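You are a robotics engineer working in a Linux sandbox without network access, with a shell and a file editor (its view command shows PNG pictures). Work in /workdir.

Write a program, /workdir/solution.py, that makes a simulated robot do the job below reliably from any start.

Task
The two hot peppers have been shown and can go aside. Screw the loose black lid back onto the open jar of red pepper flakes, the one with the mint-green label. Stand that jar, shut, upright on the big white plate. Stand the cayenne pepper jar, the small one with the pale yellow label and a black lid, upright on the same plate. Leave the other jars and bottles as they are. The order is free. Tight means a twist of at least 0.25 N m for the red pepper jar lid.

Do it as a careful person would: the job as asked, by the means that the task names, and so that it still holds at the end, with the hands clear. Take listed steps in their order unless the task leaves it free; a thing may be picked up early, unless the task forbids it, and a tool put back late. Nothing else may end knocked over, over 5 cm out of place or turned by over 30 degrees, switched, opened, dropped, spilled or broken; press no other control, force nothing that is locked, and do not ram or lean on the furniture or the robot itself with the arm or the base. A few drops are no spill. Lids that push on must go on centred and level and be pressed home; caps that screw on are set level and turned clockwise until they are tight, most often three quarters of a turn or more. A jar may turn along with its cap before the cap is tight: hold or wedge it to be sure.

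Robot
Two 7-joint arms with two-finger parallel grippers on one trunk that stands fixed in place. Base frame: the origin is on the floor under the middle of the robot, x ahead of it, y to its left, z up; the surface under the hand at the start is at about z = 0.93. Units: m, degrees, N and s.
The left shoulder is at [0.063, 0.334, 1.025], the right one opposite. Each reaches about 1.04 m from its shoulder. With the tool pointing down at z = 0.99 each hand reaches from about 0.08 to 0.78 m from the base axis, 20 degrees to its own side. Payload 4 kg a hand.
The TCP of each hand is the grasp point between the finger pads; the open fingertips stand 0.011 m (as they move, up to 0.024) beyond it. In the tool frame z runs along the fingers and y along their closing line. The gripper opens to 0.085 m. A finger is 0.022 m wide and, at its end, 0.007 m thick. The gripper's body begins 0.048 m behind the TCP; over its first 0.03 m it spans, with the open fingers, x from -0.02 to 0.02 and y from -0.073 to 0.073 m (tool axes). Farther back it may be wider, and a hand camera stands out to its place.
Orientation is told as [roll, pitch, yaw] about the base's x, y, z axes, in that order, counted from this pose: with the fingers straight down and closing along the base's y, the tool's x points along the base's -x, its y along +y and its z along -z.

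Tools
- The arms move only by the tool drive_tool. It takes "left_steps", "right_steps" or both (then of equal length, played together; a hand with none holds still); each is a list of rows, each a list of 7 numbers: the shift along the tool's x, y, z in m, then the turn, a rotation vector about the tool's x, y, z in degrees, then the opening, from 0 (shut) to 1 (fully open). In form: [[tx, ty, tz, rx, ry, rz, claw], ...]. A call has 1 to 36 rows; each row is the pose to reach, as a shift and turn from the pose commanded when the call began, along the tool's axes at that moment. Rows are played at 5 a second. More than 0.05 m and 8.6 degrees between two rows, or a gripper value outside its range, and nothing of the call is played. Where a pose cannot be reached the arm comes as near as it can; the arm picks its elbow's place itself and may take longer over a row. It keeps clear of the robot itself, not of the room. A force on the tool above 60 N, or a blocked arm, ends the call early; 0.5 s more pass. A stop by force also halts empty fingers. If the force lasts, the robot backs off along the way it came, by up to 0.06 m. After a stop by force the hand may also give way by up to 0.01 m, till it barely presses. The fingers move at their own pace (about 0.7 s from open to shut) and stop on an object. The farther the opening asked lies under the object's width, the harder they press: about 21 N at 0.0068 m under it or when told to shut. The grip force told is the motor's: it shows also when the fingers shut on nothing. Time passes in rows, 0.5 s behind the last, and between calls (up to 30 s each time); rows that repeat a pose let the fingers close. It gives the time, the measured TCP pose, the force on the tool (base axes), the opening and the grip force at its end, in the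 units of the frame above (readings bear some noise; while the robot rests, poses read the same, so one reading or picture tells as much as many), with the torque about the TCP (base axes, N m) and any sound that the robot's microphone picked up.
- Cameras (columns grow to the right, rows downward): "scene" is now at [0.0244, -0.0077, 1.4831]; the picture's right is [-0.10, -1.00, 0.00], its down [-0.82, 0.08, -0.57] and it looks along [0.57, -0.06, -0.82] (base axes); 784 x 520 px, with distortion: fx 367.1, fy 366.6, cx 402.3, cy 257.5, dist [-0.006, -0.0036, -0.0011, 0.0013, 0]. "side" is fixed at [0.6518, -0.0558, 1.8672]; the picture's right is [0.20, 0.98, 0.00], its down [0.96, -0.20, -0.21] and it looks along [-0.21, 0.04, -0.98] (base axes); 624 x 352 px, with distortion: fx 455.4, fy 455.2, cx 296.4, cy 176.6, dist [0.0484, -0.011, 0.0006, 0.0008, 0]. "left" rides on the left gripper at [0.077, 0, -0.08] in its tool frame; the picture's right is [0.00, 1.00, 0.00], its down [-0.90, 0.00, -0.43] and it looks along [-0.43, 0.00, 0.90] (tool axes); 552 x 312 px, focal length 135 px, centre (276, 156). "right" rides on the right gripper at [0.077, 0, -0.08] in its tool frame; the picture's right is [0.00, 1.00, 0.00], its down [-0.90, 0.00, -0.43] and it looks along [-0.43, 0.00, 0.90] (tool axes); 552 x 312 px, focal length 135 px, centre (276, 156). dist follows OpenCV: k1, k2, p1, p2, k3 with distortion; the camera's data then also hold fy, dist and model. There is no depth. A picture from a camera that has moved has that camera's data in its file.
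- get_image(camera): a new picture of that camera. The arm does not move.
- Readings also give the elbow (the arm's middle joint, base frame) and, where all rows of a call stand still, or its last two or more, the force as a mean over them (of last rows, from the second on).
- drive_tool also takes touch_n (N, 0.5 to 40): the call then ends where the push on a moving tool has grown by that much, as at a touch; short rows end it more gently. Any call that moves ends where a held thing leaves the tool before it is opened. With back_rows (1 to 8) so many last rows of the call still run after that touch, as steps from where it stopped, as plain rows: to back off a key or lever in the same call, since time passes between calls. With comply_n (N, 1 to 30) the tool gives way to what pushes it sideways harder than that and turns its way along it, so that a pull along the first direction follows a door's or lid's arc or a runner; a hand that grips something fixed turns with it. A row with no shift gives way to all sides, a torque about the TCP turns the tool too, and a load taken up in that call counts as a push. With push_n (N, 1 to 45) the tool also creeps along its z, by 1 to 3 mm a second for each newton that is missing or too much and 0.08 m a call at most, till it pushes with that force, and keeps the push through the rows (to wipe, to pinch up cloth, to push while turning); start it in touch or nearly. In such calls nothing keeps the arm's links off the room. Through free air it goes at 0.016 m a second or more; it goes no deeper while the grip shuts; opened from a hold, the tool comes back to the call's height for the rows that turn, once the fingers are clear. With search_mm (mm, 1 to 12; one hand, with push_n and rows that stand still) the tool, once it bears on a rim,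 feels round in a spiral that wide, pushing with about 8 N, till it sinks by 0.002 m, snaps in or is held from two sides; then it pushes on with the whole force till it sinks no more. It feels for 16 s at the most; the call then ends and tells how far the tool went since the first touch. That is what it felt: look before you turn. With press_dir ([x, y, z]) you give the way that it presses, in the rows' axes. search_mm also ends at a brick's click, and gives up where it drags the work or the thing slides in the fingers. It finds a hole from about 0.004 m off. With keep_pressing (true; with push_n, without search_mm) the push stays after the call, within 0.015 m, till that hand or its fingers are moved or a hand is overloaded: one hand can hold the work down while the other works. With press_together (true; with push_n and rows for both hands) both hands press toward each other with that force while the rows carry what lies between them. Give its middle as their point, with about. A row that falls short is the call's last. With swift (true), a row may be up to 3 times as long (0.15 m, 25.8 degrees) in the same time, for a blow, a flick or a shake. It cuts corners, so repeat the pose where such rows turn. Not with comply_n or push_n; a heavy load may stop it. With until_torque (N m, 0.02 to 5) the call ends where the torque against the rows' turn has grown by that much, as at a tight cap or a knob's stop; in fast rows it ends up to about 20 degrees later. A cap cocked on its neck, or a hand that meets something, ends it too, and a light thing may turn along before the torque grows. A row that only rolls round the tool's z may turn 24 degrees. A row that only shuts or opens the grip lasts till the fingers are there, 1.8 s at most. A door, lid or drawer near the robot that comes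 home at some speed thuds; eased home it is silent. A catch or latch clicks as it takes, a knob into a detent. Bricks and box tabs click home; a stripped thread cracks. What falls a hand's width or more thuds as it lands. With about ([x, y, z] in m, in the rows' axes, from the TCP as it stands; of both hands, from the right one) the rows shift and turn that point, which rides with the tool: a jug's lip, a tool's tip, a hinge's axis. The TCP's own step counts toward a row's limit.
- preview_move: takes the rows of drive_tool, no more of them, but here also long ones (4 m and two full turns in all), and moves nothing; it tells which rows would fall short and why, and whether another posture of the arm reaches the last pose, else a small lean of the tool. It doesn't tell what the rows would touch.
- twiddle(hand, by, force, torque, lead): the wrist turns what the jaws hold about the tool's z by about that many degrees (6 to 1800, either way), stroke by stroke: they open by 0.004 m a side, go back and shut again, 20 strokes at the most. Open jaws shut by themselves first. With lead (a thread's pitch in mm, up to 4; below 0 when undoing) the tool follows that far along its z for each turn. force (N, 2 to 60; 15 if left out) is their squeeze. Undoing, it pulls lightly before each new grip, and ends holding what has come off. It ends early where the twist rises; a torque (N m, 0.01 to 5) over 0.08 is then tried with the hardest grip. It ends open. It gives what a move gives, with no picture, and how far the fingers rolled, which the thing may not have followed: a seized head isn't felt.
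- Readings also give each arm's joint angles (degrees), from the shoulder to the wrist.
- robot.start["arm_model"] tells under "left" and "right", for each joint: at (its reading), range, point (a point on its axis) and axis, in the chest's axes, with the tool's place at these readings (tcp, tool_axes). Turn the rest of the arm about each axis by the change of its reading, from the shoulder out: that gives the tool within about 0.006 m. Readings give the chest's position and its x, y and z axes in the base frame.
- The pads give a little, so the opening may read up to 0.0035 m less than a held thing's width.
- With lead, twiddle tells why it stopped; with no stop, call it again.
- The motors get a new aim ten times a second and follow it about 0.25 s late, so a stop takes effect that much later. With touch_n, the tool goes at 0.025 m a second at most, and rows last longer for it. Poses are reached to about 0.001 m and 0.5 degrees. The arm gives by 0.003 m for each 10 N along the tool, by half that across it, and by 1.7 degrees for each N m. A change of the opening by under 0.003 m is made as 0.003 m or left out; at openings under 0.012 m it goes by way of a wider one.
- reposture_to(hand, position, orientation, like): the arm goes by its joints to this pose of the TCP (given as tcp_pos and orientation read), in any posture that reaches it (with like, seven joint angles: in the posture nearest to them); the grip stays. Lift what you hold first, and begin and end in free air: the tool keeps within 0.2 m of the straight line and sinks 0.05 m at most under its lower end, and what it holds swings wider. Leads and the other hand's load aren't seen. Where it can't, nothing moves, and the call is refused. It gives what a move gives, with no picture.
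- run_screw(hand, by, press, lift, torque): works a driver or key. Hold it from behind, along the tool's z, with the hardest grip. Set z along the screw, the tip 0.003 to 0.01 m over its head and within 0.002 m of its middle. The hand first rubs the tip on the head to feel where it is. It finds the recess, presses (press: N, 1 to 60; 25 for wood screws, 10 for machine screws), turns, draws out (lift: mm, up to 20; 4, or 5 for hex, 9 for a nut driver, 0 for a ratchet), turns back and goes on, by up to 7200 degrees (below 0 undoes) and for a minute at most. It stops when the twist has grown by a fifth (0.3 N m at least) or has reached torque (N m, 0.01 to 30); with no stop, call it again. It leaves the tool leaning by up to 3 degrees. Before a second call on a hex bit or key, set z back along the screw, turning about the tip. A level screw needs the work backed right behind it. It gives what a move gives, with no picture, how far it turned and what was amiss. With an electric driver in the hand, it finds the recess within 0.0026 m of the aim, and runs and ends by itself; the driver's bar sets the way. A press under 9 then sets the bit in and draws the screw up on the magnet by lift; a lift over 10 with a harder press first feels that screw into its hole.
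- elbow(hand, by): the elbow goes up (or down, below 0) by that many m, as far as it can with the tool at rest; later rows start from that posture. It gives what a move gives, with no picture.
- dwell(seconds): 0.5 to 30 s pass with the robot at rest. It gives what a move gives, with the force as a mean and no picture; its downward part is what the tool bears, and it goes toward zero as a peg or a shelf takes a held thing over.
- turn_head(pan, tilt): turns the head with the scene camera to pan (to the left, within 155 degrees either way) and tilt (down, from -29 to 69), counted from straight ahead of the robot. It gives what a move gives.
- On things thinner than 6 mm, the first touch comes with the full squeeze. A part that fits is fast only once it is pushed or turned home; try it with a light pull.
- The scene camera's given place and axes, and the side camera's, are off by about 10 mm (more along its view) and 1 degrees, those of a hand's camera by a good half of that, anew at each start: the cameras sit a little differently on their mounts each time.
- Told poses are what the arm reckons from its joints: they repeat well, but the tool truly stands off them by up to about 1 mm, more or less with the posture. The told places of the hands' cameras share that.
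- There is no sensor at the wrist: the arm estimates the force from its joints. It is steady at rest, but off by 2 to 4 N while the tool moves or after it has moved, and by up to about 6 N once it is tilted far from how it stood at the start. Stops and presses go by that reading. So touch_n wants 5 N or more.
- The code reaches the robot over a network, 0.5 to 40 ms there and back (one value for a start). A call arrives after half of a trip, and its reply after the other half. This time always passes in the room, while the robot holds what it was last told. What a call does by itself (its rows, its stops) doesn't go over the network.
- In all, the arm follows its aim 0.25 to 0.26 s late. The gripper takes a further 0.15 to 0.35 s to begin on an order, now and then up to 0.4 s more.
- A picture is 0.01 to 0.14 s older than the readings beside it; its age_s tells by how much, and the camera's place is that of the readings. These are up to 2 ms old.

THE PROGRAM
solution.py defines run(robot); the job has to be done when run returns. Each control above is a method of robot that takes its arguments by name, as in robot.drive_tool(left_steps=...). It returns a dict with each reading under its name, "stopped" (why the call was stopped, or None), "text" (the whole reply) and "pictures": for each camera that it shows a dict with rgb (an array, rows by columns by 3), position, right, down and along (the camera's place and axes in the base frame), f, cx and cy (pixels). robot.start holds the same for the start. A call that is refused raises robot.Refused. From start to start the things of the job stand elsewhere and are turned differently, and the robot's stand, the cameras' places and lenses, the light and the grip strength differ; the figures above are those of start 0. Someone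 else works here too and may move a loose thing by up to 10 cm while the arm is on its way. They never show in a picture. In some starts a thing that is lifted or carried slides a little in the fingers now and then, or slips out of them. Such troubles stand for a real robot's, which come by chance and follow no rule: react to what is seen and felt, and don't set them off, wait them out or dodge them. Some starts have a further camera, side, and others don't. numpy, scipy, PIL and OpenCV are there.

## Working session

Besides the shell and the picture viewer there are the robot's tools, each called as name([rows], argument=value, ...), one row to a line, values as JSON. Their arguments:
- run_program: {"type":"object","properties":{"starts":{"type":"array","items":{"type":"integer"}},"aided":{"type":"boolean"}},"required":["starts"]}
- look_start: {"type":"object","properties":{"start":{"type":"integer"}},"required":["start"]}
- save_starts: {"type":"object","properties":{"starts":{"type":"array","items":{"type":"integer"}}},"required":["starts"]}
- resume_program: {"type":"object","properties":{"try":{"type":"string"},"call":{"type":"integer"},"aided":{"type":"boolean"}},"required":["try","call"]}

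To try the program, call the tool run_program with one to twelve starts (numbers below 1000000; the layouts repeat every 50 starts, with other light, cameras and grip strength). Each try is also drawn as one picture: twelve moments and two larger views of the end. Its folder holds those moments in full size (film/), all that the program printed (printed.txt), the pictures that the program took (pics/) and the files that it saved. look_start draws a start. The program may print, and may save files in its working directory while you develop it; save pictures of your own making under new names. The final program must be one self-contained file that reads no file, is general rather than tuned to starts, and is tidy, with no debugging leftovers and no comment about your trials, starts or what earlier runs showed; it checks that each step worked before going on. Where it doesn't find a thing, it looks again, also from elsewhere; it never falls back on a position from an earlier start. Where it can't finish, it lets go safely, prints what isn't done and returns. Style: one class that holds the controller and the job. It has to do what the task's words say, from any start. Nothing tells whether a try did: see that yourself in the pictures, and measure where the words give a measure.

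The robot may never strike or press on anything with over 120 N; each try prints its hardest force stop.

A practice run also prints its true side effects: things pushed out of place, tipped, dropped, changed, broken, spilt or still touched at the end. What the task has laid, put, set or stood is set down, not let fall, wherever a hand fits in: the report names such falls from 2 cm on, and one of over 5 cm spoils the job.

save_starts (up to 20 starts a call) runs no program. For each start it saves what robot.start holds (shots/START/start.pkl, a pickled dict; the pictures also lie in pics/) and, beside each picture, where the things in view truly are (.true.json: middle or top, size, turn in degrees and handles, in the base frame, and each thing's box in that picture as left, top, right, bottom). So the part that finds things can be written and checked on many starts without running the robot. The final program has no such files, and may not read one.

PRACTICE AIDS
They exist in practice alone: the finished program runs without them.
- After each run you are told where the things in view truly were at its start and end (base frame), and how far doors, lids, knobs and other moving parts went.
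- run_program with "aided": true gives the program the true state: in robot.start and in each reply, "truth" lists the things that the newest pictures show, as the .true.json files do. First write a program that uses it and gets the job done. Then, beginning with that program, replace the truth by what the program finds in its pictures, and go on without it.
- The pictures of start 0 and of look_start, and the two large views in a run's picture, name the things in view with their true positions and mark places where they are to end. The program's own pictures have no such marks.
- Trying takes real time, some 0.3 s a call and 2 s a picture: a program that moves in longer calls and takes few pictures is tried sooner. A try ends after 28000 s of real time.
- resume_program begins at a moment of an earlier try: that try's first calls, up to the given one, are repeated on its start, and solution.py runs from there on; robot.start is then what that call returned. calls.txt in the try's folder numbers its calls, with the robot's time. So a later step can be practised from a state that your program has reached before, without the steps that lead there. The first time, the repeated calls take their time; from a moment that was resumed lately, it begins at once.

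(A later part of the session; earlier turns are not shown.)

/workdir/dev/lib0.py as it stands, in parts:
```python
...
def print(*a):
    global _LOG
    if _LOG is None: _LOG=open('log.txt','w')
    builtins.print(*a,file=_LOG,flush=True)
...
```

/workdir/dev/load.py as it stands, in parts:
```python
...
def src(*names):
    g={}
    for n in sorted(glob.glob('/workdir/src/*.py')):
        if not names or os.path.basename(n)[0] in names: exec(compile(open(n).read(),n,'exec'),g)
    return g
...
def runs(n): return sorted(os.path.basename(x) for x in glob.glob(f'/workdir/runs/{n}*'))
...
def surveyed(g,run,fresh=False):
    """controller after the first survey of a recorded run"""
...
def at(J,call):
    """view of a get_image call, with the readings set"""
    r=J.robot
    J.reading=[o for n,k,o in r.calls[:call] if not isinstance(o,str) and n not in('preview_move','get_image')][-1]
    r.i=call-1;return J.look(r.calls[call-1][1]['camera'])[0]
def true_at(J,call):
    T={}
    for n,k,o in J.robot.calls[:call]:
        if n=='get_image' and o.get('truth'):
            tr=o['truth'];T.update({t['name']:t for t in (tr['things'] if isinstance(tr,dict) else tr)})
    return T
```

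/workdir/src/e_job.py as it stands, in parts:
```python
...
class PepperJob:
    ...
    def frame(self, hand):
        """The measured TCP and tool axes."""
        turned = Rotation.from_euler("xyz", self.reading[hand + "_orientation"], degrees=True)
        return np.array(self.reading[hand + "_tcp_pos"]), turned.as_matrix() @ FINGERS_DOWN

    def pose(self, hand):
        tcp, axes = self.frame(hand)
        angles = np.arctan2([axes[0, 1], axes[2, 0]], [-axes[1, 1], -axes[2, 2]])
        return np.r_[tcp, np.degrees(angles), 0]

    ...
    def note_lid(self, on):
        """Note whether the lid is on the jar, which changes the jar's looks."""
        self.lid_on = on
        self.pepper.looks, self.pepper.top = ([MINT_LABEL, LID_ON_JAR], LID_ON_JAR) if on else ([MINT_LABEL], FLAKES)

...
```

```bash
cd /workdir; grep -n "" runs/025_start24003/log.txt | sed -n '/serve.*cayenne/,$p' | cut -c1-250 | head -110
```

```text
280:serve 291.3 cayenne jar
281:  rehearse left [ 0.6691  0.3586  0.985  45.     75.      0.    ] 0.13
282:   ! call 269 None ['every row is in reach']
283:  option left [ 0.6691  0.3586  0.985  45.     75.      0.    ] 0.0 1.62 to [  0.4636  -0.2381   0.9915 -15.      75.       0.    ] rise 0.037
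284:  rehearse left [  0.6691   0.3586   0.985  -45.      75.       0.    ] 0.13
285:   ! call 270 None ['every row is in reach']
286:  option left [  0.6691   0.3586   0.985  -45.      75.       0.    ] 0.0 1.61 to [  0.4636  -0.2381   0.9915 -90.      75.       0.    ] rise 0.037
287:  rehearse left [  0.6691   0.3586   0.985  -67.5     75.       0.    ] 0.13
288:   ! call 271 None ['every row is in reach']
289:  option left [  0.6691   0.3586   0.985  -67.5     75.       0.    ] 0.0 1.56 to [  0.4636  -0.2381   0.9915 -90.      75.       0.    ] rise 0.037
290:  rehearse left [  0.6691   0.3586   0.99   -22.5     60.       0.    ] 0.0
291:   ! call 272 None ['every row is in reach']
292:  option left [  0.6691   0.3586   0.99   -22.5     60.       0.    ] 0.04 0.98 to [  0.4636  -0.2381   0.9965 -75.      60.       0.    ] rise 0.037
293:  rehearse left [  0.6691   0.3586   0.99   -45.      60.       0.    ] 0.0
294:   ! call 273 None ['every row is in reach']
295:  option left [  0.6691   0.3586   0.99   -45.      60.       0.    ] 0.04 0.92 to [  0.4636  -0.2381   0.9965 -75.      60.       0.    ] rise 0.037
296:take 291.3 left cayenne jar [  0.6691   0.3586   0.99   -45.      60.       0.    ]
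297:   ! call 274 None ['every row is in reach']
298:  confirm cayenne jar ['left', 'scene'] [0.6691 0.3589 0.93  ] 0.73 0.73
299:  confirm plate ['left', 'scene'] [ 0.4633 -0.2764  0.93  ] 0.71 0.71
300:  confirm red pepper jar ['left', 'scene'] [ 0.4606 -0.3104  0.9365] 0.59 0.4
301:  locate red pepper jar [ 0.4607 -0.3105  0.9365] [0. 0. 1.] 0.59
302:  confirm cayenne jar ['left', 'scene'] [0.6691 0.3589 0.93  ] 0.73 0.73
303:  confirm cayenne jar ['left'] [0.6697 0.3593 0.93  ] 0.66 0.69
304:  gripped [  0.67     0.3596   0.9904 -44.7275  59.6002   0.    ] 0.0475 30.6 seen [0.6697 0.3593 0.93  ] in hand [0.671 0.357 0.93 ] 0.61 [-26.3  35.9   1.8  98.2 -78.4  58.2 125.9]
305:  hold [  0.67     0.3596   0.9904 -44.7275  59.6002   0.    ] 0.0475 0.42 0.59 [ 0.0015 -0.001 ]
306:   ! call 285 None ['every row is in reach']
307:carry 309.5 [  0.67     0.3596   0.9904 -44.7275  59.6002   0.       0.5666   0.0614   0.9974 -59.8637  59.6002   0.       0.4633  -0.2368   0.9969 -75.      59.6002   0.    ] rise 0.037
308:      TRUE 287 cayenne pepper jar ([0.638, 0.272, 0.982], 0) -168.0
309:      TRUE 287 cayenne pepper jar lid ([0.638, 0.272, 1.029], 0) -168.0
310:  hold [  0.6391   0.2706   0.9982 -48.9546  59.7006   0.    ] 0.0473 0.24 0.72 [-0.008  0.004]
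311:slid [-0.0089  0.      0.0006] 0.48
312:  confirm plate ['left', 'scene'] [ 0.4633 -0.2767  0.93  ] 0.72 0.72
313:  confirm red pepper jar ['left', 'scene'] [ 0.4606 -0.3104  0.9365] 0.64 0.33
314:  locate red pepper jar [ 0.4607 -0.3103  0.9365] [0. 0. 1.] 0.64
315:   ! call 289 None ['every row is in reach']
316:carry 313.1 [  0.6391   0.2706   0.9982 -48.9546  59.7006   0.       0.5517   0.015    1.0054 -61.9773  59.6504   0.       0.4643  -0.2407   1.0049 -75.      59.6002   0.    ] rise 0.037
317:      TRUE 291 cayenne pepper jar ([0.604, 0.185, 0.982], 0) -179.0
318:      TRUE 291 cayenne pepper jar lid ([0.603, 0.185, 1.029], 1) -179.0
319:  hold [  0.6071   0.1791   1.006  -53.7     59.8      0.    ] 0.0473 0.13 0.41 [0.006 0.006]
320:slid [ 0.0021  0.     -0.0082] 0.28
321:  confirm plate ['left', 'scene'] [ 0.4626 -0.2767  0.93  ] 0.72 0.72
322:  confirm red pepper jar ['left', 'scene'] [ 0.4614 -0.3109  0.9365] 0.58 0.59
323:   ! call 293 None ['every row is in reach']
324:carry 317.5 [  0.6071   0.1791   1.006  -53.7     59.8      0.       0.5354  -0.0338   0.9995 -71.85    59.7001   0.       0.4636  -0.2468   0.9989 -90.      59.6002   0.    ] rise 0.023
325:      TRUE 295 cayenne pepper jar ([0.571, 0.085, 0.982], 1) 172.0
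326:      TRUE 295 cayenne pepper jar lid ([0.571, 0.084, 1.029], 1) 172.0
327:  hold [  0.5738   0.0785   1.006  -62.7136  59.8      0.    ] 0.0473 0.19 0.56 [ 0.    -0.002]
328:  confirm plate ['left', 'scene'] [ 0.4626 -0.2767  0.93  ] 0.73 0.72
329:  confirm red pepper jar ['left', 'scene'] [ 0.4607 -0.3106  0.9365] 0.58 0.59
330:      TRUE 298 cayenne pepper jar ([0.527, -0.051, 0.982], 1) 161.0
331:      TRUE 298 cayenne pepper jar lid ([0.527, -0.052, 1.029], 1) 160.0
332:  hold [  0.5286  -0.0584   1.006  -73.7764  59.8064   0.    ] 0.0473 0.21 0.49 [0.006 0.   ]
333:slid [ 0.0052  0.     -0.003 ] 0.28
334:  confirm plate ['left', 'scene'] [ 0.4623 -0.2777  0.93  ] 0.75 0.74
335:  confirm red pepper jar ['left', 'scene'] [ 0.4607 -0.3106  0.9365] 0.55 0.56
336:   ! call 300 None ['every row is in reach']
337:carry 323.3 [   0.5286   -0.0584    1.006   -73.7764   59.8064    0.        0.5047   -0.0951    0.9935 -109.3882   59.7033    0.        0.4809   -0.2517    0.9929 -105.       59.6002    0.    ] rise 0.017
338:      TRUE 302 cayenne pepper jar ([0.51, -0.085, 0.982], 1) 131.0
339:      TRUE 302 cayenne pepper jar lid ([0.51, -0.085, 1.029], 1) 131.0
340:  hold [   0.5078   -0.0928    0.9975 -105.219    60.203     0.    ] 0.0464 0.19 0.51 [-0.002 -0.002]
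341:  confirm plate ['left', 'scene'] [ 0.4623 -0.2767  0.93  ] 0.74 0.73
342:  confirm red pepper jar ['left', 'scene'] [ 0.4611 -0.3106  0.9365] 0.55 0.57
343:      TRUE 305 red pepper jar ([0.459, -0.33, 0.988], 0) 88.0
344:      TRUE 305 dinner plate ([0.458, -0.295, 0.942], 0) 178.0
345:      TRUE 305 cayenne pepper jar ([0.494, -0.142, 0.995], 3) 128.0
346:      TRUE 305 cayenne pepper jar lid ([0.495, -0.144, 1.042], 3) 128.0
347:      TRUE 305 red pepper jar lid ([0.459, -0.33, 1.035], 0) -31.0
348:      TRUE 306 cayenne pepper jar ([0.494, -0.142, 0.995], 2) 128.0
349:      TRUE 306 cayenne pepper jar lid ([0.495, -0.144, 1.042], 2) 128.0
350:  hold [   0.4914   -0.1509    1.0075 -108.3131   59.5299    0.    ] 0.0464 0.26 0.78 [-0.006  0.   ]
351:slid [-0.0052  0.      0.003 ] 0.52
352:  confirm plate ['left', 'scene'] [ 0.4579 -0.2901  0.93  ] 0.67 0.26
353:  locate plate [ 0.4575 -0.2957  0.93  ] [0. 0. 1.] 0.75
354:  confirm red pepper jar ['left', 'scene'] [ 0.4597 -0.3233  0.9365] 0.34 0.19
355:  locate red pepper jar [ 0.4579 -0.3284  0.9365] [0. 0. 1.] 0.52
356:   ! call 307 None ['every row is in reach']
357:carry 330.2 [   0.4914   -0.1509    1.0075 -108.3131   59.5299    0.        0.4831   -0.1506    1.0294 -106.6565   59.565     0.        0.4747   -0.2704    0.9989 -105.       59.6002    0.    ] rise 0.022
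358:      TRUE 309 cayenne pepper jar ([0.483, -0.188, 1.017], 2) 130.0
359:      TRUE 309 cayenne pepper jar lid ([0.483, -0.19, 1.064], 2) 130.0
360:  hold [   0.4804   -0.1973    1.0286 -105.8727   59.7002    0.    ] 0.0464 0.51 0.56 [0.002 0.   ]
361:  confirm plate ['left', 'scene'] [ 0.4568 -0.2964  0.93  ] 0.77 0.76
362:  confirm red pepper jar ['left', 'scene'] [ 0.4573 -0.3277  0.9365] 0.53 0.56
363:      TRUE 312 cayenne pepper jar ([0.478, -0.261, 1.002], 2) 131.0
364:      TRUE 312 cayenne pepper jar lid ([0.477, -0.263, 1.049], 2) 131.0
365:  hold [   0.4752   -0.2708    1.0135 -104.8835   59.4014    0.    ] 0.0464 0.49 0.49 [0. 0.]
366:  confirm plate ['left', 'scene'] [ 0.4572 -0.2954  0.93  ] 0.76 0.76
367:  confirm red pepper jar ['left', 'scene'] [ 0.4563 -0.3277  0.9365] 0.53 0.55
368:   ! call 315 338.3 ["stopped in row 7 (left hand): the force on the tool changed by as much as was asked; the commanded pose now lies on the row's line, as far along as the tool got"]
369:  down 338.3 True [   0.4744   -0.27      1.0005 -104.8      59.7       0.    ] [   0.4747   -0.2704    0.9989 -105.       59.6002    0.    ]
370:   ! call 318 None ['every row is in reach']
371:      TRUE 320 cayenne pepper jar ([0.478, -0.259, 0.988], 0) 131.0
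372:      TRUE 320 cayenne pepper jar lid ([0.478, -0.259, 1.035], 0) 131.0
373:  confirm cayenne jar ['left', 'scene'] [ 0.4763 -0.2583  0.9365] 0.71 0.59
374:   ! call 322 None ['every row is in reach']
375:  confirm plate ['scene', 'left', 'right'] [ 0.4592 -0.2937  0.93  ] 0.75 0.73
376:  confirm red pepper jar ['scene', 'left', 'right'] [ 0.4566 -0.3277  0.9365] 0.58 0.57
377:  confirm cayenne jar ['scene', 'left', 'right'] [ 0.4757 -0.2573  0.9365] 0.73 0.39
378:cpu 76 calls 326
```

```bash
cd /workdir; sed -n 1,60p dev/rec.py; sed -n 1,40p dev/mont.py; sed -n 140,182p runs/025_start26002/calls.txt | cut -c1-150 | tail -32
```

```text
# ======== development harness
import pickle as _pk, time as _tm, traceback as _tb
_LOG = None
def dbg(*a):
    global _LOG
    if _LOG is None: _LOG = open('log.txt', 'w')
    np.set_printoptions(precision=4, suppress=True, linewidth=200)
    print(*a, file=_LOG, flush=True)
class _Rec:
    def __init__(s, r):
        s.r = r; s.start = r.start; s.Refused = r.Refused; s.calls = []; s.seen = {}
    def __getattr__(s, name):
        def call(**kw):
            try: out = getattr(s.r, name)(**kw)
            except s.Refused as e:
                s.calls.append((name, kw, str(e))); dbg('   REFUSED', name, e); raise
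            o = dict(out)
            o['pictures'] = {c: dict(p, rgb=None) for c, p in (out.get('pictures') or {}).items()}
            s.calls.append((name, kw, o))
            if name != 'get_image':
                ex = [l for l in out['text'].split('\n') if not l.startswith(('left_', 'right_', 'chest', 'head', 'time', 'left joints', 'right joints'))]
                if ex: dbg('   ! call', len(s.calls), out.get('time'), str(ex)[:260])
            elif out.get('truth'):
                tr = out['truth']; tr = tr['things'] if isinstance(tr, dict) else tr
                for t in tr:
                    n = t['name']
                    if any(k in n for k in ('red pepper jar', 'cayenne', 'plate')):
                        v = (np.round(t.get('centre', t.get('top', [0, 0, 0])), 4).tolist(), t.get('tilt'))
                        old = s.seen.get(n)
                        if old is None or np.abs(np.subtract(old[0], v[0])).max() > 0.0009 or old[1] != v[1]:
                            s.seen[n] = v; dbg('      TRUE', len(s.calls), n, v, t.get('turn', t.get('yaw')))
            return out
        return call
_run = run
def run(robot):
    r = _Rec(robot); t = _tm.process_time()
    try: _run(r)
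    except Exception:
        dbg(_tb.format_exc()); print('CRASH', _tb.format_exc()[-300:])
    dbg('cpu', round(_tm.process_time() - t), 'calls', len(r.calls))
    if type(robot).__name__ != 'Replay':
        _pk.dump(dict(start={k: v for k, v in robot.start.items() if k != 'pictures'}, calls=r.calls), open('rec.pkl', 'wb'))
import sys;sys.path.insert(0,'/workdir/dev')
from load import *
M=picmap(sys.argv[1]);ns=[min(k for k in M if k>=int(n)) for n in sys.argv[2:]]
ims=[cv2.resize(cv2.imread(M[n]),(736,416)) for n in ns]
for im,n in zip(ims,ns):cv2.putText(im,f"{n} {M[n].split('_')[-1]}",(5,18),0,.6,(0,255,255),2)
if len(ims)%2:ims.append(ims[0]*0)
cv2.imwrite('/workdir/pics/v.png',np.vstack([np.hstack(ims[i:i+2]) for i in range(0,len(ims),2)]))
151 143.9 s drive_tool
152 144.6 s drive_tool
153 145.3 s drive_tool
154 147.4 s drive_tool
155 147.4 s get_image
156 148.8 s preview_move
157 150.9 s drive_tool
158 151.0 s get_image
159 151.0 s get_image
160 153.3 s drive_tool
161 153.3 s get_image
162 153.3 s get_image
163 155.4 s drive_tool
164 155.4 s get_image
165 155.4 s get_image
166 157.5 s drive_tool
167 157.5 s get_image
168 157.6 s get_image
169 159.6 s drive_tool
170 159.6 s get_image
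171 159.7 s get_image
172 160.6 s drive_tool
173 161.3 s drive_tool
174 161.3 s get_image
175 161.4 s get_image
176 162.4 s drive_tool
177 165.6 s drive_tool
178 166.5 s drive_tool
179 167.5 s drive_tool
180 168.4 s drive_tool
181 169.3 s drive_tool
182 171.1 s drive_tool
```

```bash
cd /workdir; cat dev/load.py dev/slips.py dev/sm.py; grep -n "TRUE.*lid" runs/025_start26002/log.txt | tail -8 | cut -c1-150
```

```text
import pickle,json,glob,sys,time,os
import numpy as np,cv2
np.set_printoptions(precision=3,suppress=True,linewidth=170)
def src(*names):
    g={}
    for n in sorted(glob.glob('/workdir/src/*.py')):
        if not names or os.path.basename(n)[0] in names: exec(compile(open(n).read(),n,'exec'),g)
    return g
def truth(s):
    T={}
    for f in glob.glob(f'/workdir/shots/{s%50}/pics/*.true.json'):
        for t in json.load(open(f))['things']: T[t['name']]=t
    return T
def covers(g,state,arms):
    from scipy.spatial.transform import Rotation
    C=[]
    for h in ('left','right'):
        R=Rotation.from_euler('xyz',state[h+'_orientation'],degrees=True).as_matrix()@g['FINGERS_DOWN']
        C+=[(h,k,p.reshape(-1,3)@R.T+state[h+'_tcp_pos']) for k,p in enumerate(g['hand_parts'](state[h+'_width']))]
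        P=g['forward'](arms[h],np.radians([state[h+'_joint angles']]))[2][0];cube=g['combine'](*[(-.045,.045)]*3)
        C+=[(h,20,np.r_[P[a]+cube,P[b]+cube]) for a,b in ((1,3),(3,5),(5,6))]
    return C
def views(g,run,skip=()):
    d=pickle.load(open(f'/workdir/runs/{run}/data.pkl','rb'))
    arms={h:g['make_arm'](d['start']['arm_model'][h],np.array(d['start']['chest position'])) for h in ('left','right')}
    M={c:np.zeros(6) for c in ('left','right','scene')}
    V=[g['make_view'](v['cam'],v,M[v['cam']],[c for h,k,c in covers(g,v['state'],arms) if h!=v['cam'] or k<7]) for i,v in enumerate(d['views']) if v['cam']!='side' and i not in skip]
    return V,M,d
def picmap(run):
    run=os.path.basename(glob.glob(f'/workdir/runs/{run}*')[0])
    d=pickle.load(open(f'/workdir/runs/{run}/rec.pkl','rb'))
    fs=sorted((f for f in glob.glob(f'/workdir/runs/{run}/pics/*.png') if not os.path.basename(f).startswith('000')),key=lambda f:int(os.path.basename(f).split('_')[0]))
    ks=[(i+1,c) for i,(n,k,o) in enumerate(d['calls']) if not isinstance(o,str) for c in o['pictures']]
    assert len(ks)==len(fs),(len(ks),len(fs))
    return {k:f for (k,c),f in zip(ks,fs)}
class Replay:
    replay=1
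    class Refused(Exception): pass
    class End(BaseException): pass
    def __init__(s,run,strict=False):
        d=pickle.load(open(f'/workdir/runs/{run}/rec.pkl','rb'));s.start=d['start'];s.calls=d['calls'];s.i=0;s.run=run
        s.pics={i+1:f'/workdir/runs/{run}/pics/{i+1:03d}_{k.get("camera")}.png' for i,(n,k,o) in enumerate(s.calls)} if run.startswith('011') else picmap(run)
        if not run.startswith('011'):
            s.start['pictures']={c:dict(json.load(open(f'/workdir/runs/{run}/pics/000_{c}.json')),rgb=cv2.imread(f'/workdir/runs/{run}/pics/000_{c}.png')[...,::-1]) for c in ('left','right')}
    def __getattr__(s,name):
        def call(**kw):
            if s.i>=len(s.calls): raise s.End()
            n,k,o=s.calls[s.i];s.i+=1
            if n!=name or k.get('camera')!=kw.get('camera'): print('DIVERGED',s.i,n,name); raise s.End()
            if isinstance(o,str): raise s.Refused(o)
            return dict(o,pictures={c:dict(p,rgb=cv2.imread(s.pics[s.i])[...,::-1]) for c,p in o['pictures'].items()})
        return call
CLUT=[(0.372,-0.144,.03,.277),(0.322,-0.211,.03,.27),(0.312,-0.041,.035,.21),(0.453,-0.086,.036,.122),(0.459,-0.009,.028,.27),(0.464,0.054,.025,.27),(0.428,0.167,.024,.105),(0.392,0.216,.022,.115),(0.522,0.215,.025,.125),(0.522,0.15,.024,.105),(0.412,0.321,.024,.12),(0.515,0.354,.024,.114),(0.523,0.29,.025,.165),(0.337,0.26,.024,.11),(0.593,0.215,.028,.074),(0.5,-0.159,.02,.075),(0.47,-0.159,.02,.075),(0.53,-0.159,.02,.075)]
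def clutter(s):
    T=truth(s);C=np.array(CLUT)
    if s%50 not in (9,44):
        salt=T['seasoned salt jar cap']['centre'][:2] if 'seasoned salt jar cap' in T else (0.657,-0.165)
        C[:,:2]=np.array(salt)+[0.593,0.215]-C[:,:2]
    return C
def survey(g,run,fresh=False):
    r=Replay(run);J=g['PepperJob'](r)
    import itertools
    V=[]
    for n,k,o in r.calls[:41]:
        if n=='get_image':
            r.i=[c[2] is o for c in r.calls].index(True);V.append(J.view(k['camera']))
            if len(V)==25:break
        else:J.reading=o
    f=f'/tmp/cal_{run}.pkl'
    if os.path.exists(f) and not fresh:
        for c,m in pickle.load(open(f,'rb')).items():J.mounts[c][:]=m
    else:
        g['calibrate'](V,J.mounts);pickle.dump(J.mounts,open(f,'wb'))
    for v in V:g['mask_robot'](v,3)
    return J,V
def runs(n): return sorted(os.path.basename(x) for x in glob.glob(f'/workdir/runs/{n}*'))
def num(run): return int(run.split('start')[1])
def surveyed(g,run,fresh=False):
    """controller after the first survey of a recorded run"""
    run=os.path.basename(glob.glob(f'/workdir/runs/{run}*')[0])
    r=Replay(run);J=g['PepperJob'](r)
    V=[J.view(h,r.start['pictures'][h]) for h in ('left','right')]
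    for i,(n,k,o) in enumerate(r.calls):
        if isinstance(o,str) or n=='preview_move':continue
        if n=='get_image':
            r.i=i;V.append(J.view(k['camera']))
            if k['camera']=='scene':break
        else:J.reading=o
    f=f'/tmp/cal_{run}.pkl';cal=g['calibrate']
    if os.path.exists(f) and not fresh:
        for c,m in pickle.load(open(f,'rb')).items():J.mounts[c][:]=m
        g['calibrate']=lambda *a:True
    J.survey(V);g['calibrate']=cal
    pickle.dump(J.mounts,open(f,'wb'))
    return J,V
def at(J,call):
    """view of a get_image call, with the readings set"""
    r=J.robot
    J.reading=[o for n,k,o in r.calls[:call] if not isinstance(o,str) and n not in('preview_move','get_image')][-1]
    r.i=call-1;return J.look(r.calls[call-1][1]['camera'])[0]
def true_at(J,call):
    T={}
    for n,k,o in J.robot.calls[:call]:
        if n=='get_image' and o.get('truth'):
            tr=o['truth'];T.update({t['name']:t for t in (tr['things'] if isinstance(tr,dict) else tr)})
    return T
import sys,glob,pickle,os
import numpy as np
from scipy.spatial.transform import Rotation
np.set_printoptions(precision=1,suppress=True)
forces=[]
for d in sorted(sum([glob.glob(f'/workdir/runs/{a}*') for a in sys.argv[1:]],[])):
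    R=pickle.load(open(d+'/rec.pkl','rb'));base={};last=None;F=[]
    for i,(n,k,o) in enumerate(R['calls']):
        if isinstance(o,str) or n=='preview_move':continue
        if n!='get_image':
            last=o
            for h in('left','right'):
                if h+'_steps' in k and k[h+'_steps'][-1][6]>0: base.pop(h,None)
                if o[h+'_grasp_force']>10 and o[h+'_width']>.04:F.append(o[h+'_grasp_force'])
            continue
        tr=o.get('truth')
        if not tr: continue
        for t in (tr['things'] if isinstance(tr,dict) else tr):
            c=np.array(t.get('centre',t.get('top',[0,0,0])));nm=t['name']
            for h in('left','right'):
                p=np.array(last[h+'_tcp_pos']) if last else np.zeros(3)
                if last and last[h+'_grasp_force']>10 and np.linalg.norm(p-c)<.07:
                    if nm in('red pepper jar','cayenne pepper jar') or nm=='red pepper jar lid' and np.linalg.norm(p-c)<.03 and abs(last[h+'_orientation'][0])+abs(last[h+'_orientation'][1])<10:
                        M=Rotation.from_euler('xyz',last[h+'_orientation'],degrees=True).as_matrix()
                        q=(c-p)@M
                        b=base.setdefault(h,{}).setdefault(nm,(q,c))
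                        if np.linalg.norm(q-b[0])>.004:
                            print(os.path.basename(d),i+1,nm[:18],'world',M@(q-b[0])*1000,'z before',b[1][2],'now',c[2],'tilt',t.get('tilt'))
                            base[h][nm]=(q,c)
                        else: base[h][nm]=(b[0],c)
    forces.append(round(np.median(F)) if F else 0)
print(sorted(forces))
import sys,glob,re,pickle,os
import numpy as np
for d in sorted(sum([glob.glob(f'/workdir/runs/{a}*') for a in sys.argv[1:]],[])):
    L=open(d+'/log.txt').read().split('\n');R=pickle.load(open(d+'/rec.pkl','rb'))
    ev=[]
    for l in L:
        w=l.split()
        if not w: continue
        if w[0]=='take': ev.append(w[2][0].upper()+':'+w[3][:3])
        elif w[0]=='TROUBLE': ev.append('<<'+' '.join(w[1:])+'>>')
        elif w[0]=='stroke': ev.append('s'+w[-1])
        elif w[0] in('search','felt','survey','slid'): ev.append(w[0])
        elif 'left the tool' in l: ev.append('LEFT-TOOL')
        elif 'out of reach' in l and 'None' not in l: ev.append('short')
        elif 'REFUSED' in l: ev.append('refused')
        elif w[0]=='cpu': ev.append('cpu'+w[1])
        elif 'Traceback' in l: ev.append('CRASH')
        elif 'thud' in l or 'crack' in l: ev.append('SOUND')
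    # in-hand changes from truth
    T={};base={};last=None;notes=[]
    from scipy.spatial.transform import Rotation
    for i,(n,k,o) in enumerate(R['calls']):
        if isinstance(o,str) or n=='preview_move':continue
        if n!='get_image':
            last=o
            for h in('left','right'):
                if h+'_steps' in k and k[h+'_steps'][-1][6]>0: base.pop(h,None)
            continue
        tr=o.get('truth')
        if not tr: continue
        for t in (tr['things'] if isinstance(tr,dict) else tr):
            c=np.array(t.get('centre',t.get('top',[0,0,0])));nm=t['name'];held=False
            if 'butter' in nm: continue
            for h in('left','right'):
                p=np.array(last[h+'_tcp_pos']) if last else np.zeros(3)
                if last and last[h+'_grasp_force']>10 and np.linalg.norm(p-c)<.07:
                    held=True
                    if nm in('red pepper jar','cayenne pepper jar') or nm=='red pepper jar lid' and np.linalg.norm(p-c)<.03 and abs(last[h+'_orientation'][0])+abs(last[h+'_orientation'][1])<10:
                        q=(c-p)@Rotation.from_euler('xyz',last[h+'_orientation'],degrees=True).as_matrix()
                        b=base.setdefault(h,{}).setdefault(nm,(q,t.get('tilt',0)))
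                        if np.linalg.norm(q-b[0])>.004 or abs(t.get('tilt',0)-b[1])>3:
                            notes.append(f'slip@{i+1} {nm[:3]}{"L" if "lid" in nm else ""} {np.linalg.norm(q-b[0])*1000:.0f}mm tilt{t.get("tilt")}');base[h][nm]=(q,t.get('tilt',0))
            if nm in T and not held and np.linalg.norm(c-T[nm][0])>.012 and not T[nm][1] and not('lid' in nm and c[2]>1.0): notes.append(f'moved@{i+1} {nm} {np.linalg.norm(c-T[nm][0])*100:.1f}cm')
            T[nm]=(c,held)
    rel=''
    if 'red pepper jar lid' in T and 'red pepper jar' in T: rel=' dz=%.3f'%(T['red pepper jar lid'][0][2]-T['red pepper jar'][0][2])
    turn=0;tw=[];last=None
    for n,k,o in R['calls']:
        if isinstance(o,str) or n in('preview_move','get_image'):continue
        if last and all(o[h+'_grasp_force']>10 and last[h+'_grasp_force']>10 for h in('left','right')):
            for h in('left','right'):
                if 1.04<o[h+'_tcp_pos'][2]<1.052 and 1.04<last[h+'_tcp_pos'][2]<1.052: turn+=(last[h+'_orientation'][2]-o[h+'_orientation'][2]+180)%360-180
        last=o
    print(os.path.basename(d),' '.join(ev),f'| turn {turn:.0f}{rel}',*notes[:8])
269:      TRUE 225 red pepper jar lid ([0.458, 0.008, 1.06], 27) -30.0
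278:      TRUE 229 red pepper jar lid ([0.432, -0.06, 1.06], 27) -28.0
283:      TRUE 232 red pepper jar lid ([0.378, -0.087, 1.053], 27) -23.0
291:      TRUE 240 red pepper jar lid ([0.377, -0.079, 1.042], 25) -24.0
317:      TRUE 264 cayenne pepper jar lid ([0.576, -0.099, 1.036], 0) 45.0
322:      TRUE 267 cayenne pepper jar lid ([0.523, -0.106, 1.065], 0) 39.0
327:      TRUE 270 cayenne pepper jar lid ([0.437, -0.119, 1.049], 0) 28.0
335:      TRUE 278 cayenne pepper jar lid ([0.437, -0.12, 1.035], 0) 29.0
```

```bash
cd /workdir; python3 dev/mont.py 025_start26002 164 167 170 174 175 197
```

```text
(no output)
```

View /workdir/pics/v.png

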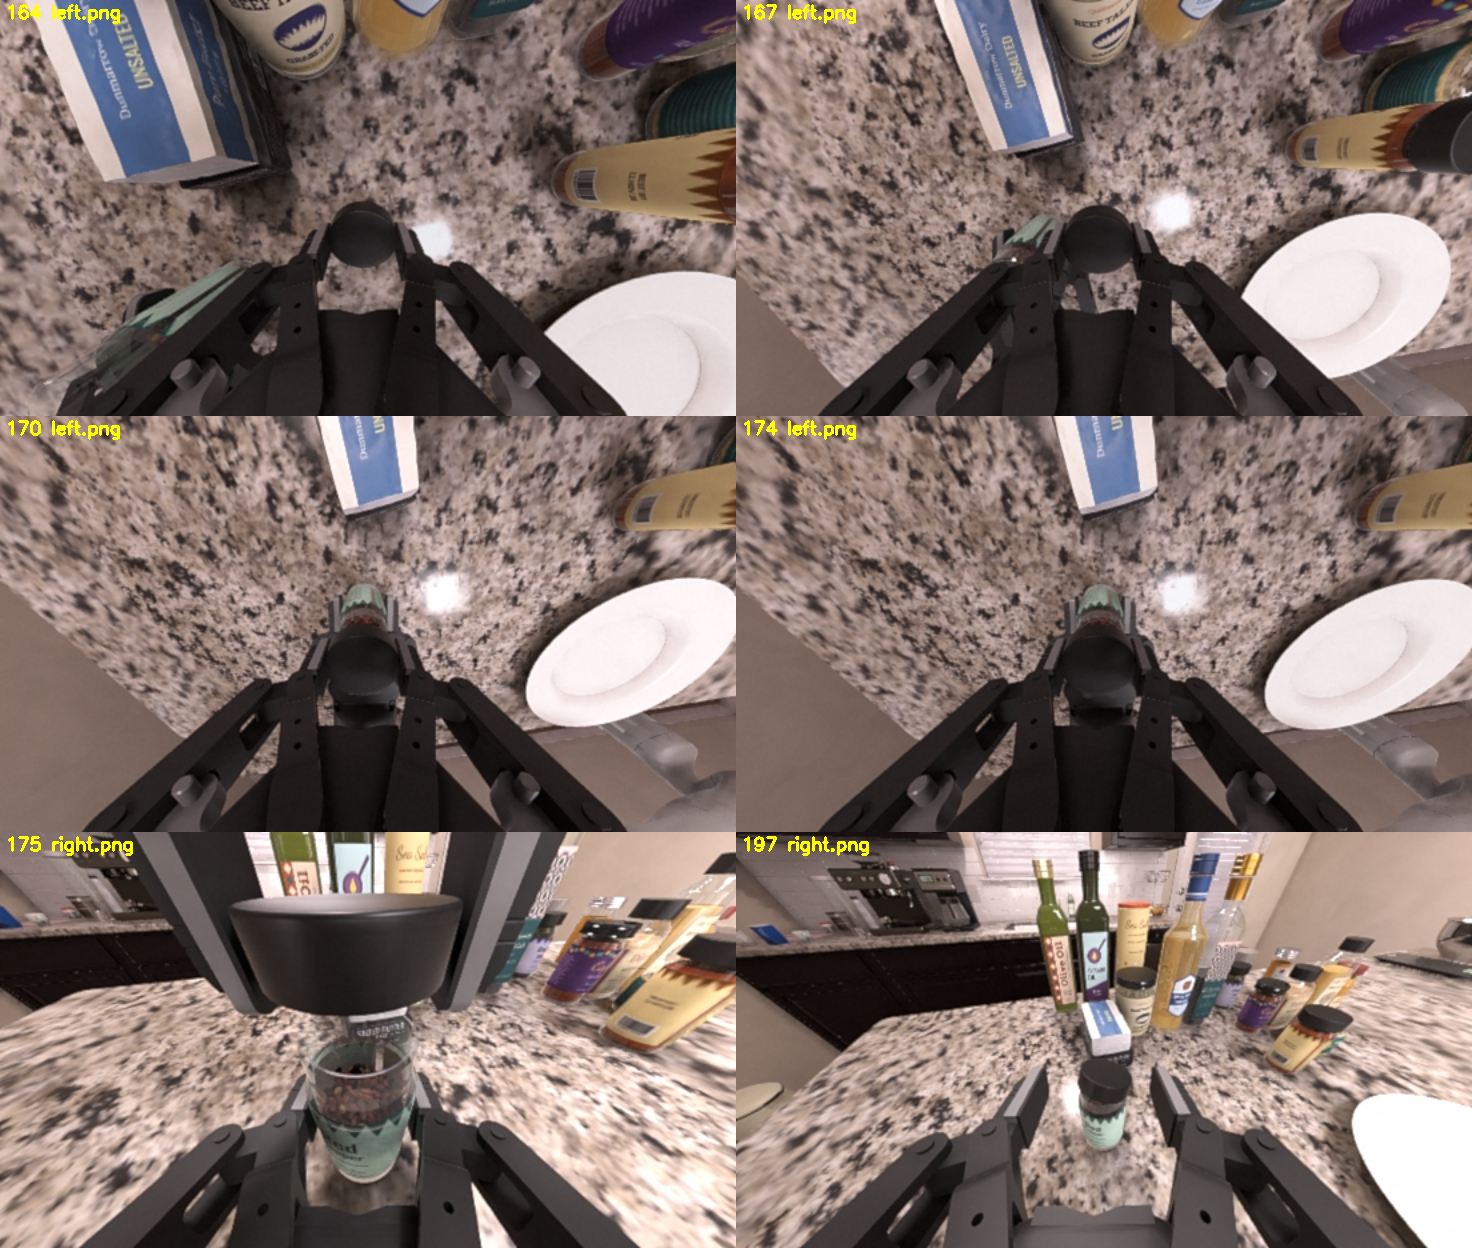

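```bash
cd /workdir; python3 dev/slips.py 017 018 019 020 021 022 024 025 | cut -c1-130; grep -h -B1 "^  search" runs/02[2-5]*/log.txt | grep "!" | sed 's/.*\[//' | sed 's/[-0-9.]\+/N/g' | sort | uniq -c | cut -c1-300; grep -h -B1 "^  search" runs/025*/log.txt | head -8 | cut -c1-330
```

```text
018_start104 275 cayenne pepper jar world [-3.2  6.2 -6.3] z before 0.982 now 0.982 tilt 0
018_start104 282 cayenne pepper jar world [-0.3  1.9 -7.8] z before 0.982 now 0.983 tilt 4
018_start113 264 cayenne pepper jar world [-0.   5.6 -6. ] z before 0.982 now 0.982 tilt 0
018_start113 268 cayenne pepper jar world [ 0.4  4.1 -7.8] z before 0.982 now 1.011 tilt 1
019_start302 104 red pepper jar world [ 0.1 -1.1 -7.1] z before 0.982 now 0.982 tilt 0
019_start302 269 red pepper jar world [-0.7  2.  -5. ] z before 1.011 now 0.999 tilt 3
019_start303 233 red pepper jar world [-0.3  9.6 -7.6] z before 0.982 now 0.982 tilt 0
019_start311 105 red pepper jar world [ 7.8 -0.7 -7.2] z before 0.982 now 0.982 tilt 0
019_start312 290 cayenne pepper jar world [ 0.4  1.1 -7.8] z before 0.982 now 0.982 tilt 0
020_start320 90 red pepper jar world [ 0.3  3.4 -7.1] z before 0.982 now 0.982 tilt 0
020_start345 257 red pepper jar world [-0.7  1.1 -5. ] z before 0.988 now 0.984 tilt 1
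022_start319 87 red pepper jar world [ 4.   3.9 -7.3] z before 0.982 now 0.982 tilt 0
022_start319 298 cayenne pepper jar world [ 0.   0.4 -6.5] z before 0.982 now 0.982 tilt 0
022_start324 87 red pepper jar world [ 5.2  1.4 -8.1] z before 0.982 now 0.982 tilt 0
022_start324 91 red pepper jar world [ 5.6  1.4 -3.8] z before 0.982 now 0.982 tilt 0
022_start325 234 red pepper jar world [ 3.1 10.5 -7.1] z before 0.982 now 0.982 tilt 0
022_start329 95 red pepper jar lid world [ 0.6 -0.8  7. ] z before 1.031 now 1.064 tilt 0
022_start329 296 red pepper jar world [-2.9  8.7 -7.6] z before 0.982 now 0.982 tilt 0
022_start329 338 cayenne pepper jar world [-0.9  6.2 -7.8] z before 0.982 now 0.982 tilt 0
024_start22001 101 red pepper jar world [ 0.4 -2.6 -7.7] z before 0.988 now 0.982 tilt 0
024_start23002 100 red pepper jar world [ 1.  -4.5 -7.7] z before 0.982 now 0.982 tilt 0
024_start28007 373 cayenne pepper jar world [ 2.9 10.7 -6.7] z before 0.982 now 0.982 tilt 0
025_start24003 244 red pepper jar world [-1.9  8.4 -7.2] z before 0.982 now 0.982 tilt 0
025_start24003 287 cayenne pepper jar world [-2.1  2.1 -7.8] z before 0.982 now 0.982 tilt 0
025_start24003 291 cayenne pepper jar world [-2.1  4.5 -7.8] z before 0.982 now 0.982 tilt 0
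025_start24003 302 cayenne pepper jar world [-0.6  1.9  8.5] z before 0.982 now 0.982 tilt 1
025_start24003 309 cayenne pepper jar world [0.4 1.4 3.8] z before 0.995 now 1.017 tilt 2
025_start24011 249 red pepper jar world [ 0.1 -0.9 -8.1] z before 0.982 now 0.982 tilt 0
025_start26002 170 red pepper jar lid world [ 0.5 -0.1 10.7] z before 0.938 now 1.068 tilt 1
025_start26025 88 red pepper jar world [ 2.5 -4.  -7.7] z before 0.989 now 0.982 tilt 0
025_start27005 243 cayenne pepper jar world [ 1.  -1.6 -7.8] z before 0.982 now 0.982 tilt 0
[20, 20, 21, 21, 21, 21, 22, 22, 23, 24, 24, 24, 24, 24, 25, 25, 25, 26, 26, 26, 27, 27, 27, 27, 27, 28, 28, 28, 29, 30, 30, 31, 3
     24 N, N, N]', 'stopped in row N (left hand): it sank and bears again, or is held from two sides; the commanded pose is now the measured one']
      2 N, N, N]']
   ! call 158 169.5 ['the left tool went since the first touch: [-0.0014, -0.0004, -0.0094]', 'stopped in row 2 (left hand): it sank and bears again, or is held from two sides; the commanded pose is now the measured one']
  search [  0.5529   0.0032   1.0469 -15.4     -0.       0.    ]
--
   ! call 157 166.7 ['the left tool went since the first touch: [-0.001, -0.0031, -0.0093]', 'stopped in row 2 (left hand): it sank and bears again, or is held from two sides; the commanded pose is now the measured one']
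  search [ 0.5753  0.0499  1.0477 74.9     0.1     0.    ]
--
   ! call 150 169.0 ['the left tool went since the first touch: [-0.0004, 0.0027, 0.0002]']
  search [ 0.6283  0.3552  1.0482 15.0005 -0.3     0.    ]
```

```bash
cd /workdir; nproc; free -g | head -2; cat > dev/slidefit.py <<'EOF'
import sys;sys.path.insert(0,'/workdir/dev')
from load import *
from multiprocessing import Pool
cv2.setNumThreads(1)
def work(run):
    g=src();g['dbg']=lambda *a:None
    try: J,V=surveyed(g,run)
    except Exception as e: return []
    calls=J.robot.calls;out=[];last=None;first={}
    AL,AC=np.arange(-12,13)*.002,np.arange(-10,11)*.002
    for i,(n,k,o) in enumerate(calls):
        if isinstance(o,str) or n=='preview_move':continue
        if n!='get_image':
            last=o
            for h in('left','right'):
                if h+'_steps' in k and k[h+'_steps'][-1][6]>0: first.pop(h,None)
            continue
        h=k['camera']
        if h=='scene' or last is None or not(last[h+'_grasp_force']>10 and .039<last[h+'_width']<.054):continue
        T=true_at(J,i+2 if i+1<len(calls) and calls[i+1][0]=='get_image' else i+1)
        J.reading=last;tcp,axes=J.frame(h)
        for nm,thing in(('red pepper jar',J.pepper),('cayenne pepper jar',J.cayenne)):
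            if nm not in T or np.linalg.norm(np.array(T[nm]['centre'])-tcp)>.04 or T[nm].get('tilt',0)>3:continue
            if thing is J.pepper:
                L=T.get('red pepper jar lid');J.note_lid(bool(L) and np.linalg.norm(np.array(L['centre'])-T[nm]['centre'])<.056)
            foot=np.array(T[nm]['centre'])-[0,0,.0515];thing.foot=foot;thing.axis=g['UP']
            vs=[at(J,i+1)]
            if i+1<len(calls) and calls[i+1][1].get('camera')=='scene':vs.append(at(J,i+2))
            ac=np.cross(axes[:,1],g['UP']);am=g['combine'](AL,AC);feet=foot+am@np.array([g['UP'],ac])
            tabs=[]
            for v in vs:
                looks=g['looks_in']([v],thing)
                tabs.append([np.array(g['outline_fit'](v,l,feet,np.tile(g['UP'],(len(feet),1)),.002)).reshape(2,len(AL),len(AC)) for l in looks])
            s=dict(run=run,call=i+1,name=nm,lid=J.lid_on,tilt=J.pose(h)[4],tabs=tabs,rel=(foot-tcp)@axes,first=first.get(h))
            if h not in first: first[h]=dict(s)
            out.append(s)
    return out
if __name__=='__main__':
    R=sum([runs(a) for a in sys.argv[1:]],[])
    with Pool(4) as p: S=sum(p.map(work,R,1),[])
    pickle.dump(S,open('/tmp/slidefit.pkl','wb'));print(len(R),len(S))
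EOF
time OMP_NUM_THREADS=1 OPENBLAS_NUM_THREADS=1 python3 dev/slidefit.py 019 020 022 025 2>&1 | tail -5
```

```text
2
               total        used        free      shared  buff/cache   available
Mem:               3           0           3           0           0           3
42 722
real	4m51.739s
user	9m8.201s
sys	0m13.267s
```

```bash
cd /workdir; cat > dev/slidefit2.py <<'EOF'
import pickle,numpy as np
np.set_printoptions(precision=2,suppress=True,linewidth=170)
S=pickle.load(open('/tmp/slidefit.pkl','rb'))
AL,AC=np.arange(-12,13)*2.,np.arange(-10,11)*2.
def tab(t): return sum(np.maximum(f,0)*np.minimum(1,s/.3) for f,s in t)
def peak(T):
    i,j=np.unravel_index(T.argmax(),T.shape);return AL[i],AC[j],T.max()
C=[s for s in S if len(s['tabs'])==2 and s['first']]
print(len(C))
def bias(s):
    T=tab(s['first']['tabs'][0])-np.add.outer(3e-3*abs(AL),6e-3*abs(AC));T=T.copy();T[abs(AL)>4.5]=-9;T[:,abs(AC)>4]=-9
    i,j=np.unravel_index(T.argmax(),T.shape);return i-12,j-10
for ws in (0,.5,1,1.5):
  for grp,sel in (('open',lambda s:s['name'][0]=='r' and not s['lid']),('shut',lambda s:s['name'][0]=='r' and s['lid']),('cay',lambda s:s['name'][0]=='c')):
    E=[];G0=[];G8=[]
    for s in filter(sel,C):
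        b=bias(s);H=np.roll(tab(s['tabs'][0]),(-b[0],-b[1]),(0,1));T=H+ws*tab(s['tabs'][1])
        G0.append((T-np.add.outer(3e-3*abs(AL),6e-3*abs(AC))).max()-T[12,10])
        for a,c in ((8,0),(8,4),(8,8),(6,-4)):
            P=T-np.add.outer(3e-3*abs(AL-a),6e-3*abs(AC-c));P[AL>a+10]=-9
            x,y,_=peak(P);E.append((x,y));G8.append(T[list(AL).index(x),list(AC).index(y)]-T[12+a//2,10+c//2])
    E=np.abs(E);print(ws,grp,len(G0),'along p50/90/97/max',np.percentile(E[:,0],[50,90,97,100]),'across',np.percentile(E[:,1],[50,90,97,100]),'gain none',np.percentile(G0,[90,99,100]),'gain slid',np.percentile(G8,[1,5,20,50]))
EOF
python3 dev/slidefit2.py
```

```text
505
0 open 121 along p50/90/97/max [ 4.  11.4 24.  24. ] across [ 2.  4.  4. 10.] gain none [0.13 0.41 0.49] gain slid [0.03 0.09 0.18 0.36]
0 shut 193 along p50/90/97/max [ 2.  6. 10. 20.] across [ 2.  4.  6. 12.] gain none [0.23 0.42 0.63] gain slid [0.05 0.14 0.29 0.46]
0 cay 191 along p50/90/97/max [ 2.  4.  8. 24.] across [ 0.  2.  6. 12.] gain none [0.21 0.39 0.44] gain slid [0.09 0.22 0.35 0.51]
0.5 open 121 along p50/90/97/max [ 2.  8. 24. 24.] across [ 0.  2.  4. 12.] gain none [0.12 0.27 0.35] gain slid [0.1  0.16 0.27 0.41]
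0.5 shut 193 along p50/90/97/max [ 0.  4.  6. 18.] across [ 2.  4.  4. 10.] gain none [0.2  0.48 0.69] gain slid [0.12 0.24 0.4  0.58]
0.5 cay 191 along p50/90/97/max [ 2.  4.  6. 18.] across [ 0.  2.  4. 12.] gain none [0.21 0.38 0.47] gain slid [0.16 0.3  0.48 0.68]
1 open 121 along p50/90/97/max [ 2.  6. 10. 22.] across [0. 2. 2. 4.] gain none [0.13 0.27 0.28] gain slid [0.1  0.18 0.35 0.5 ]
1 shut 193 along p50/90/97/max [ 0.  2.  4. 12.] across [ 2.  2.  4. 10.] gain none [0.21 0.54 0.74] gain slid [0.18 0.33 0.54 0.73]
1 cay 191 along p50/90/97/max [ 2.  4.  6. 18.] across [0. 2. 4. 8.] gain none [0.24 0.44 0.54] gain slid [0.18 0.35 0.6  0.85]
1.5 open 121 along p50/90/97/max [ 2.  6. 10. 18.] across [0. 2. 2. 4.] gain none [0.18 0.27 0.4 ] gain slid [0.12 0.2  0.38 0.6 ]
1.5 shut 193 along p50/90/97/max [0. 2. 4. 8.] across [ 2.  4.  4. 10.] gain none [0.24 0.56 0.8 ] gain slid [0.23 0.41 0.67 0.9 ]
1.5 cay 191 along p50/90/97/max [ 2.  4.  6. 14.] across [0. 2. 4. 8.] gain none [0.3  0.52 0.62] gain slid [0.21 0.4  0.72 1.05]
```

```bash
cd /workdir; python3 - <<'EOF'
import pickle,numpy as np
from scipy.spatial.transform import Rotation
np.set_printoptions(precision=4,suppress=True,linewidth=170)
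C=pickle.load(open('runs/025_start24003/rec.pkl','rb'))['calls']
last=None
for i,(n,k,o) in enumerate(C):
    if n=='drive_tool':
        if i+1 in(301,304):
            R=Rotation.from_euler('xyz',last['left_orientation'],degrees=True).as_matrix()@np.diag([-1,1,-1.])
            print(i+1,(np.array(k['left_steps'])[:,:3]@R.T+last['left_tcp_pos']),o['left_tcp_pos'],o['left_contact_force'],o['stopped'],o['text'][-200:])
        last=o
EOF
```

```text
301 [[ 0.5286 -0.0584  0.9935]
 [ 0.5286 -0.0584  0.9935]
 [ 0.5261 -0.0623  0.9935]
 [ 0.5224 -0.0679  0.9935]
 [ 0.5187 -0.0736  0.9935]
 [ 0.515  -0.0792  0.9935]
 [ 0.5113 -0.0849  0.9935]
 [ 0.5076 -0.0906  0.9935]] [0.5078, -0.0928, 0.9975] [5.5, 13.7, 26.7] None  allow a turn about the tool's z of: [140.0, -300.0]
chest position: [-0.0001, 0.0003, 1.0248]
chest axes: [[1.0, 0.0, 0.0003], [0.0, 1.0, -0.0002], [-0.0003, 0.0002, 1.0]]
head pan, tilt: [0.0, 43.9]
304 [[ 0.5046 -0.0962  0.9935]
 [ 0.5022 -0.1115  0.9935]
 [ 0.5022 -0.1115  0.9935]
 [ 0.5016 -0.1153  1.0071]
 [ 0.501  -0.1195  1.0222]
 [ 0.501  -0.1198  1.0234]
 [ 0.499  -0.1324  1.0234]
 [ 0.4967 -0.148   1.0234]] [0.4914, -0.1509, 1.0075] [0.5, 6.5, -2.4] None 11]
left joints allow a turn about the tool's z of: [140.0, -290.0]
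chest position: [0.0001, 0.0001, 1.0248]
chest axes: [[1.0, 0.0, 0.0], [0.0, 1.0, 0.0], [0.0, 0.0, 1.0]]
head pan, tilt: [0.0, 43.9]
```

```bash
cd /workdir; cat >> dev/slidefit2.py <<'EOF'
print()
for ws,thr in ((0,.25),(1,.25),(1,.3),(1,.35),(1.5,.35)):
  FP=[];R=[]
  for s in C:
    b=bias(s);H=np.roll(tab(s['tabs'][0]),(-b[0],-b[1]),(0,1));T=H+ws*tab(s['tabs'][1])
    for a,c in ((0,0),(8,0),(8,4),(8,8),(6,-4)):
        P=T-np.add.outer(3e-3*abs(AL-a),6e-3*abs(AC-c));P[AL>a+2]=-9;P[:,abs(AC-c)>16]=-9
        x,y,_=peak(P);gain=T[list(AL).index(x),list(AC).index(y)]-T[12+a//2,10+c//2]
        hit=gain>thr and np.hypot(x-a,y-c)>=5
        if a==0: FP.append((hit,x*hit,y*hit))
        else: R.append((hit,x if hit else a,y if hit else c))
  FP=np.array(FP,float);R=np.array(R,float)
  print(ws,thr,'FP',FP[:,0].mean().round(3),FP[FP[:,0]>0,1:].tolist()[:8],'hit',R[:,0].mean().round(2),'along left',np.percentile(R[R[:,0]>0,1],[1,10,50,90,99]),'across',np.percentile(abs(R[R[:,0]>0,2]),[50,90,99]))
EOF
python3 dev/slidefit2.py | tail -5 | cut -c1-300
```

```text
0 0.25 FP 0.016 [[-4.0, -6.0], [-24.0, -2.0], [-24.0, -2.0], [-24.0, -2.0], [-24.0, -2.0], [-22.0, 0.0], [-18.0, -2.0], [-4.0, -4.0]] hit 0.78 along left [-24.  -2.   0.   4.   8.] across [2. 4. 6.]
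1 0.25 FP 0.008 [[-4.0, -6.0], [-22.0, 0.0], [-4.0, -4.0], [-18.0, -2.0]] hit 0.93 along left [-8.34 -2.    0.    2.    6.  ] across [0. 2. 4.]
1 0.3 FP 0.002 [[-4.0, -6.0]] hit 0.92 along left [-8. -2.  0.  2.  6.] across [0. 2. 4.]
1 0.35 FP 0.002 [[-4.0, -6.0]] hit 0.89 along left [-8. -2.  0.  2.  6.] across [0. 2. 4.]
1.5 0.35 FP 0.002 [[-2.0, -10.0]] hit 0.92 along left [-8. -2.  0.  2.  6.] across [0. 2. 4.]
```

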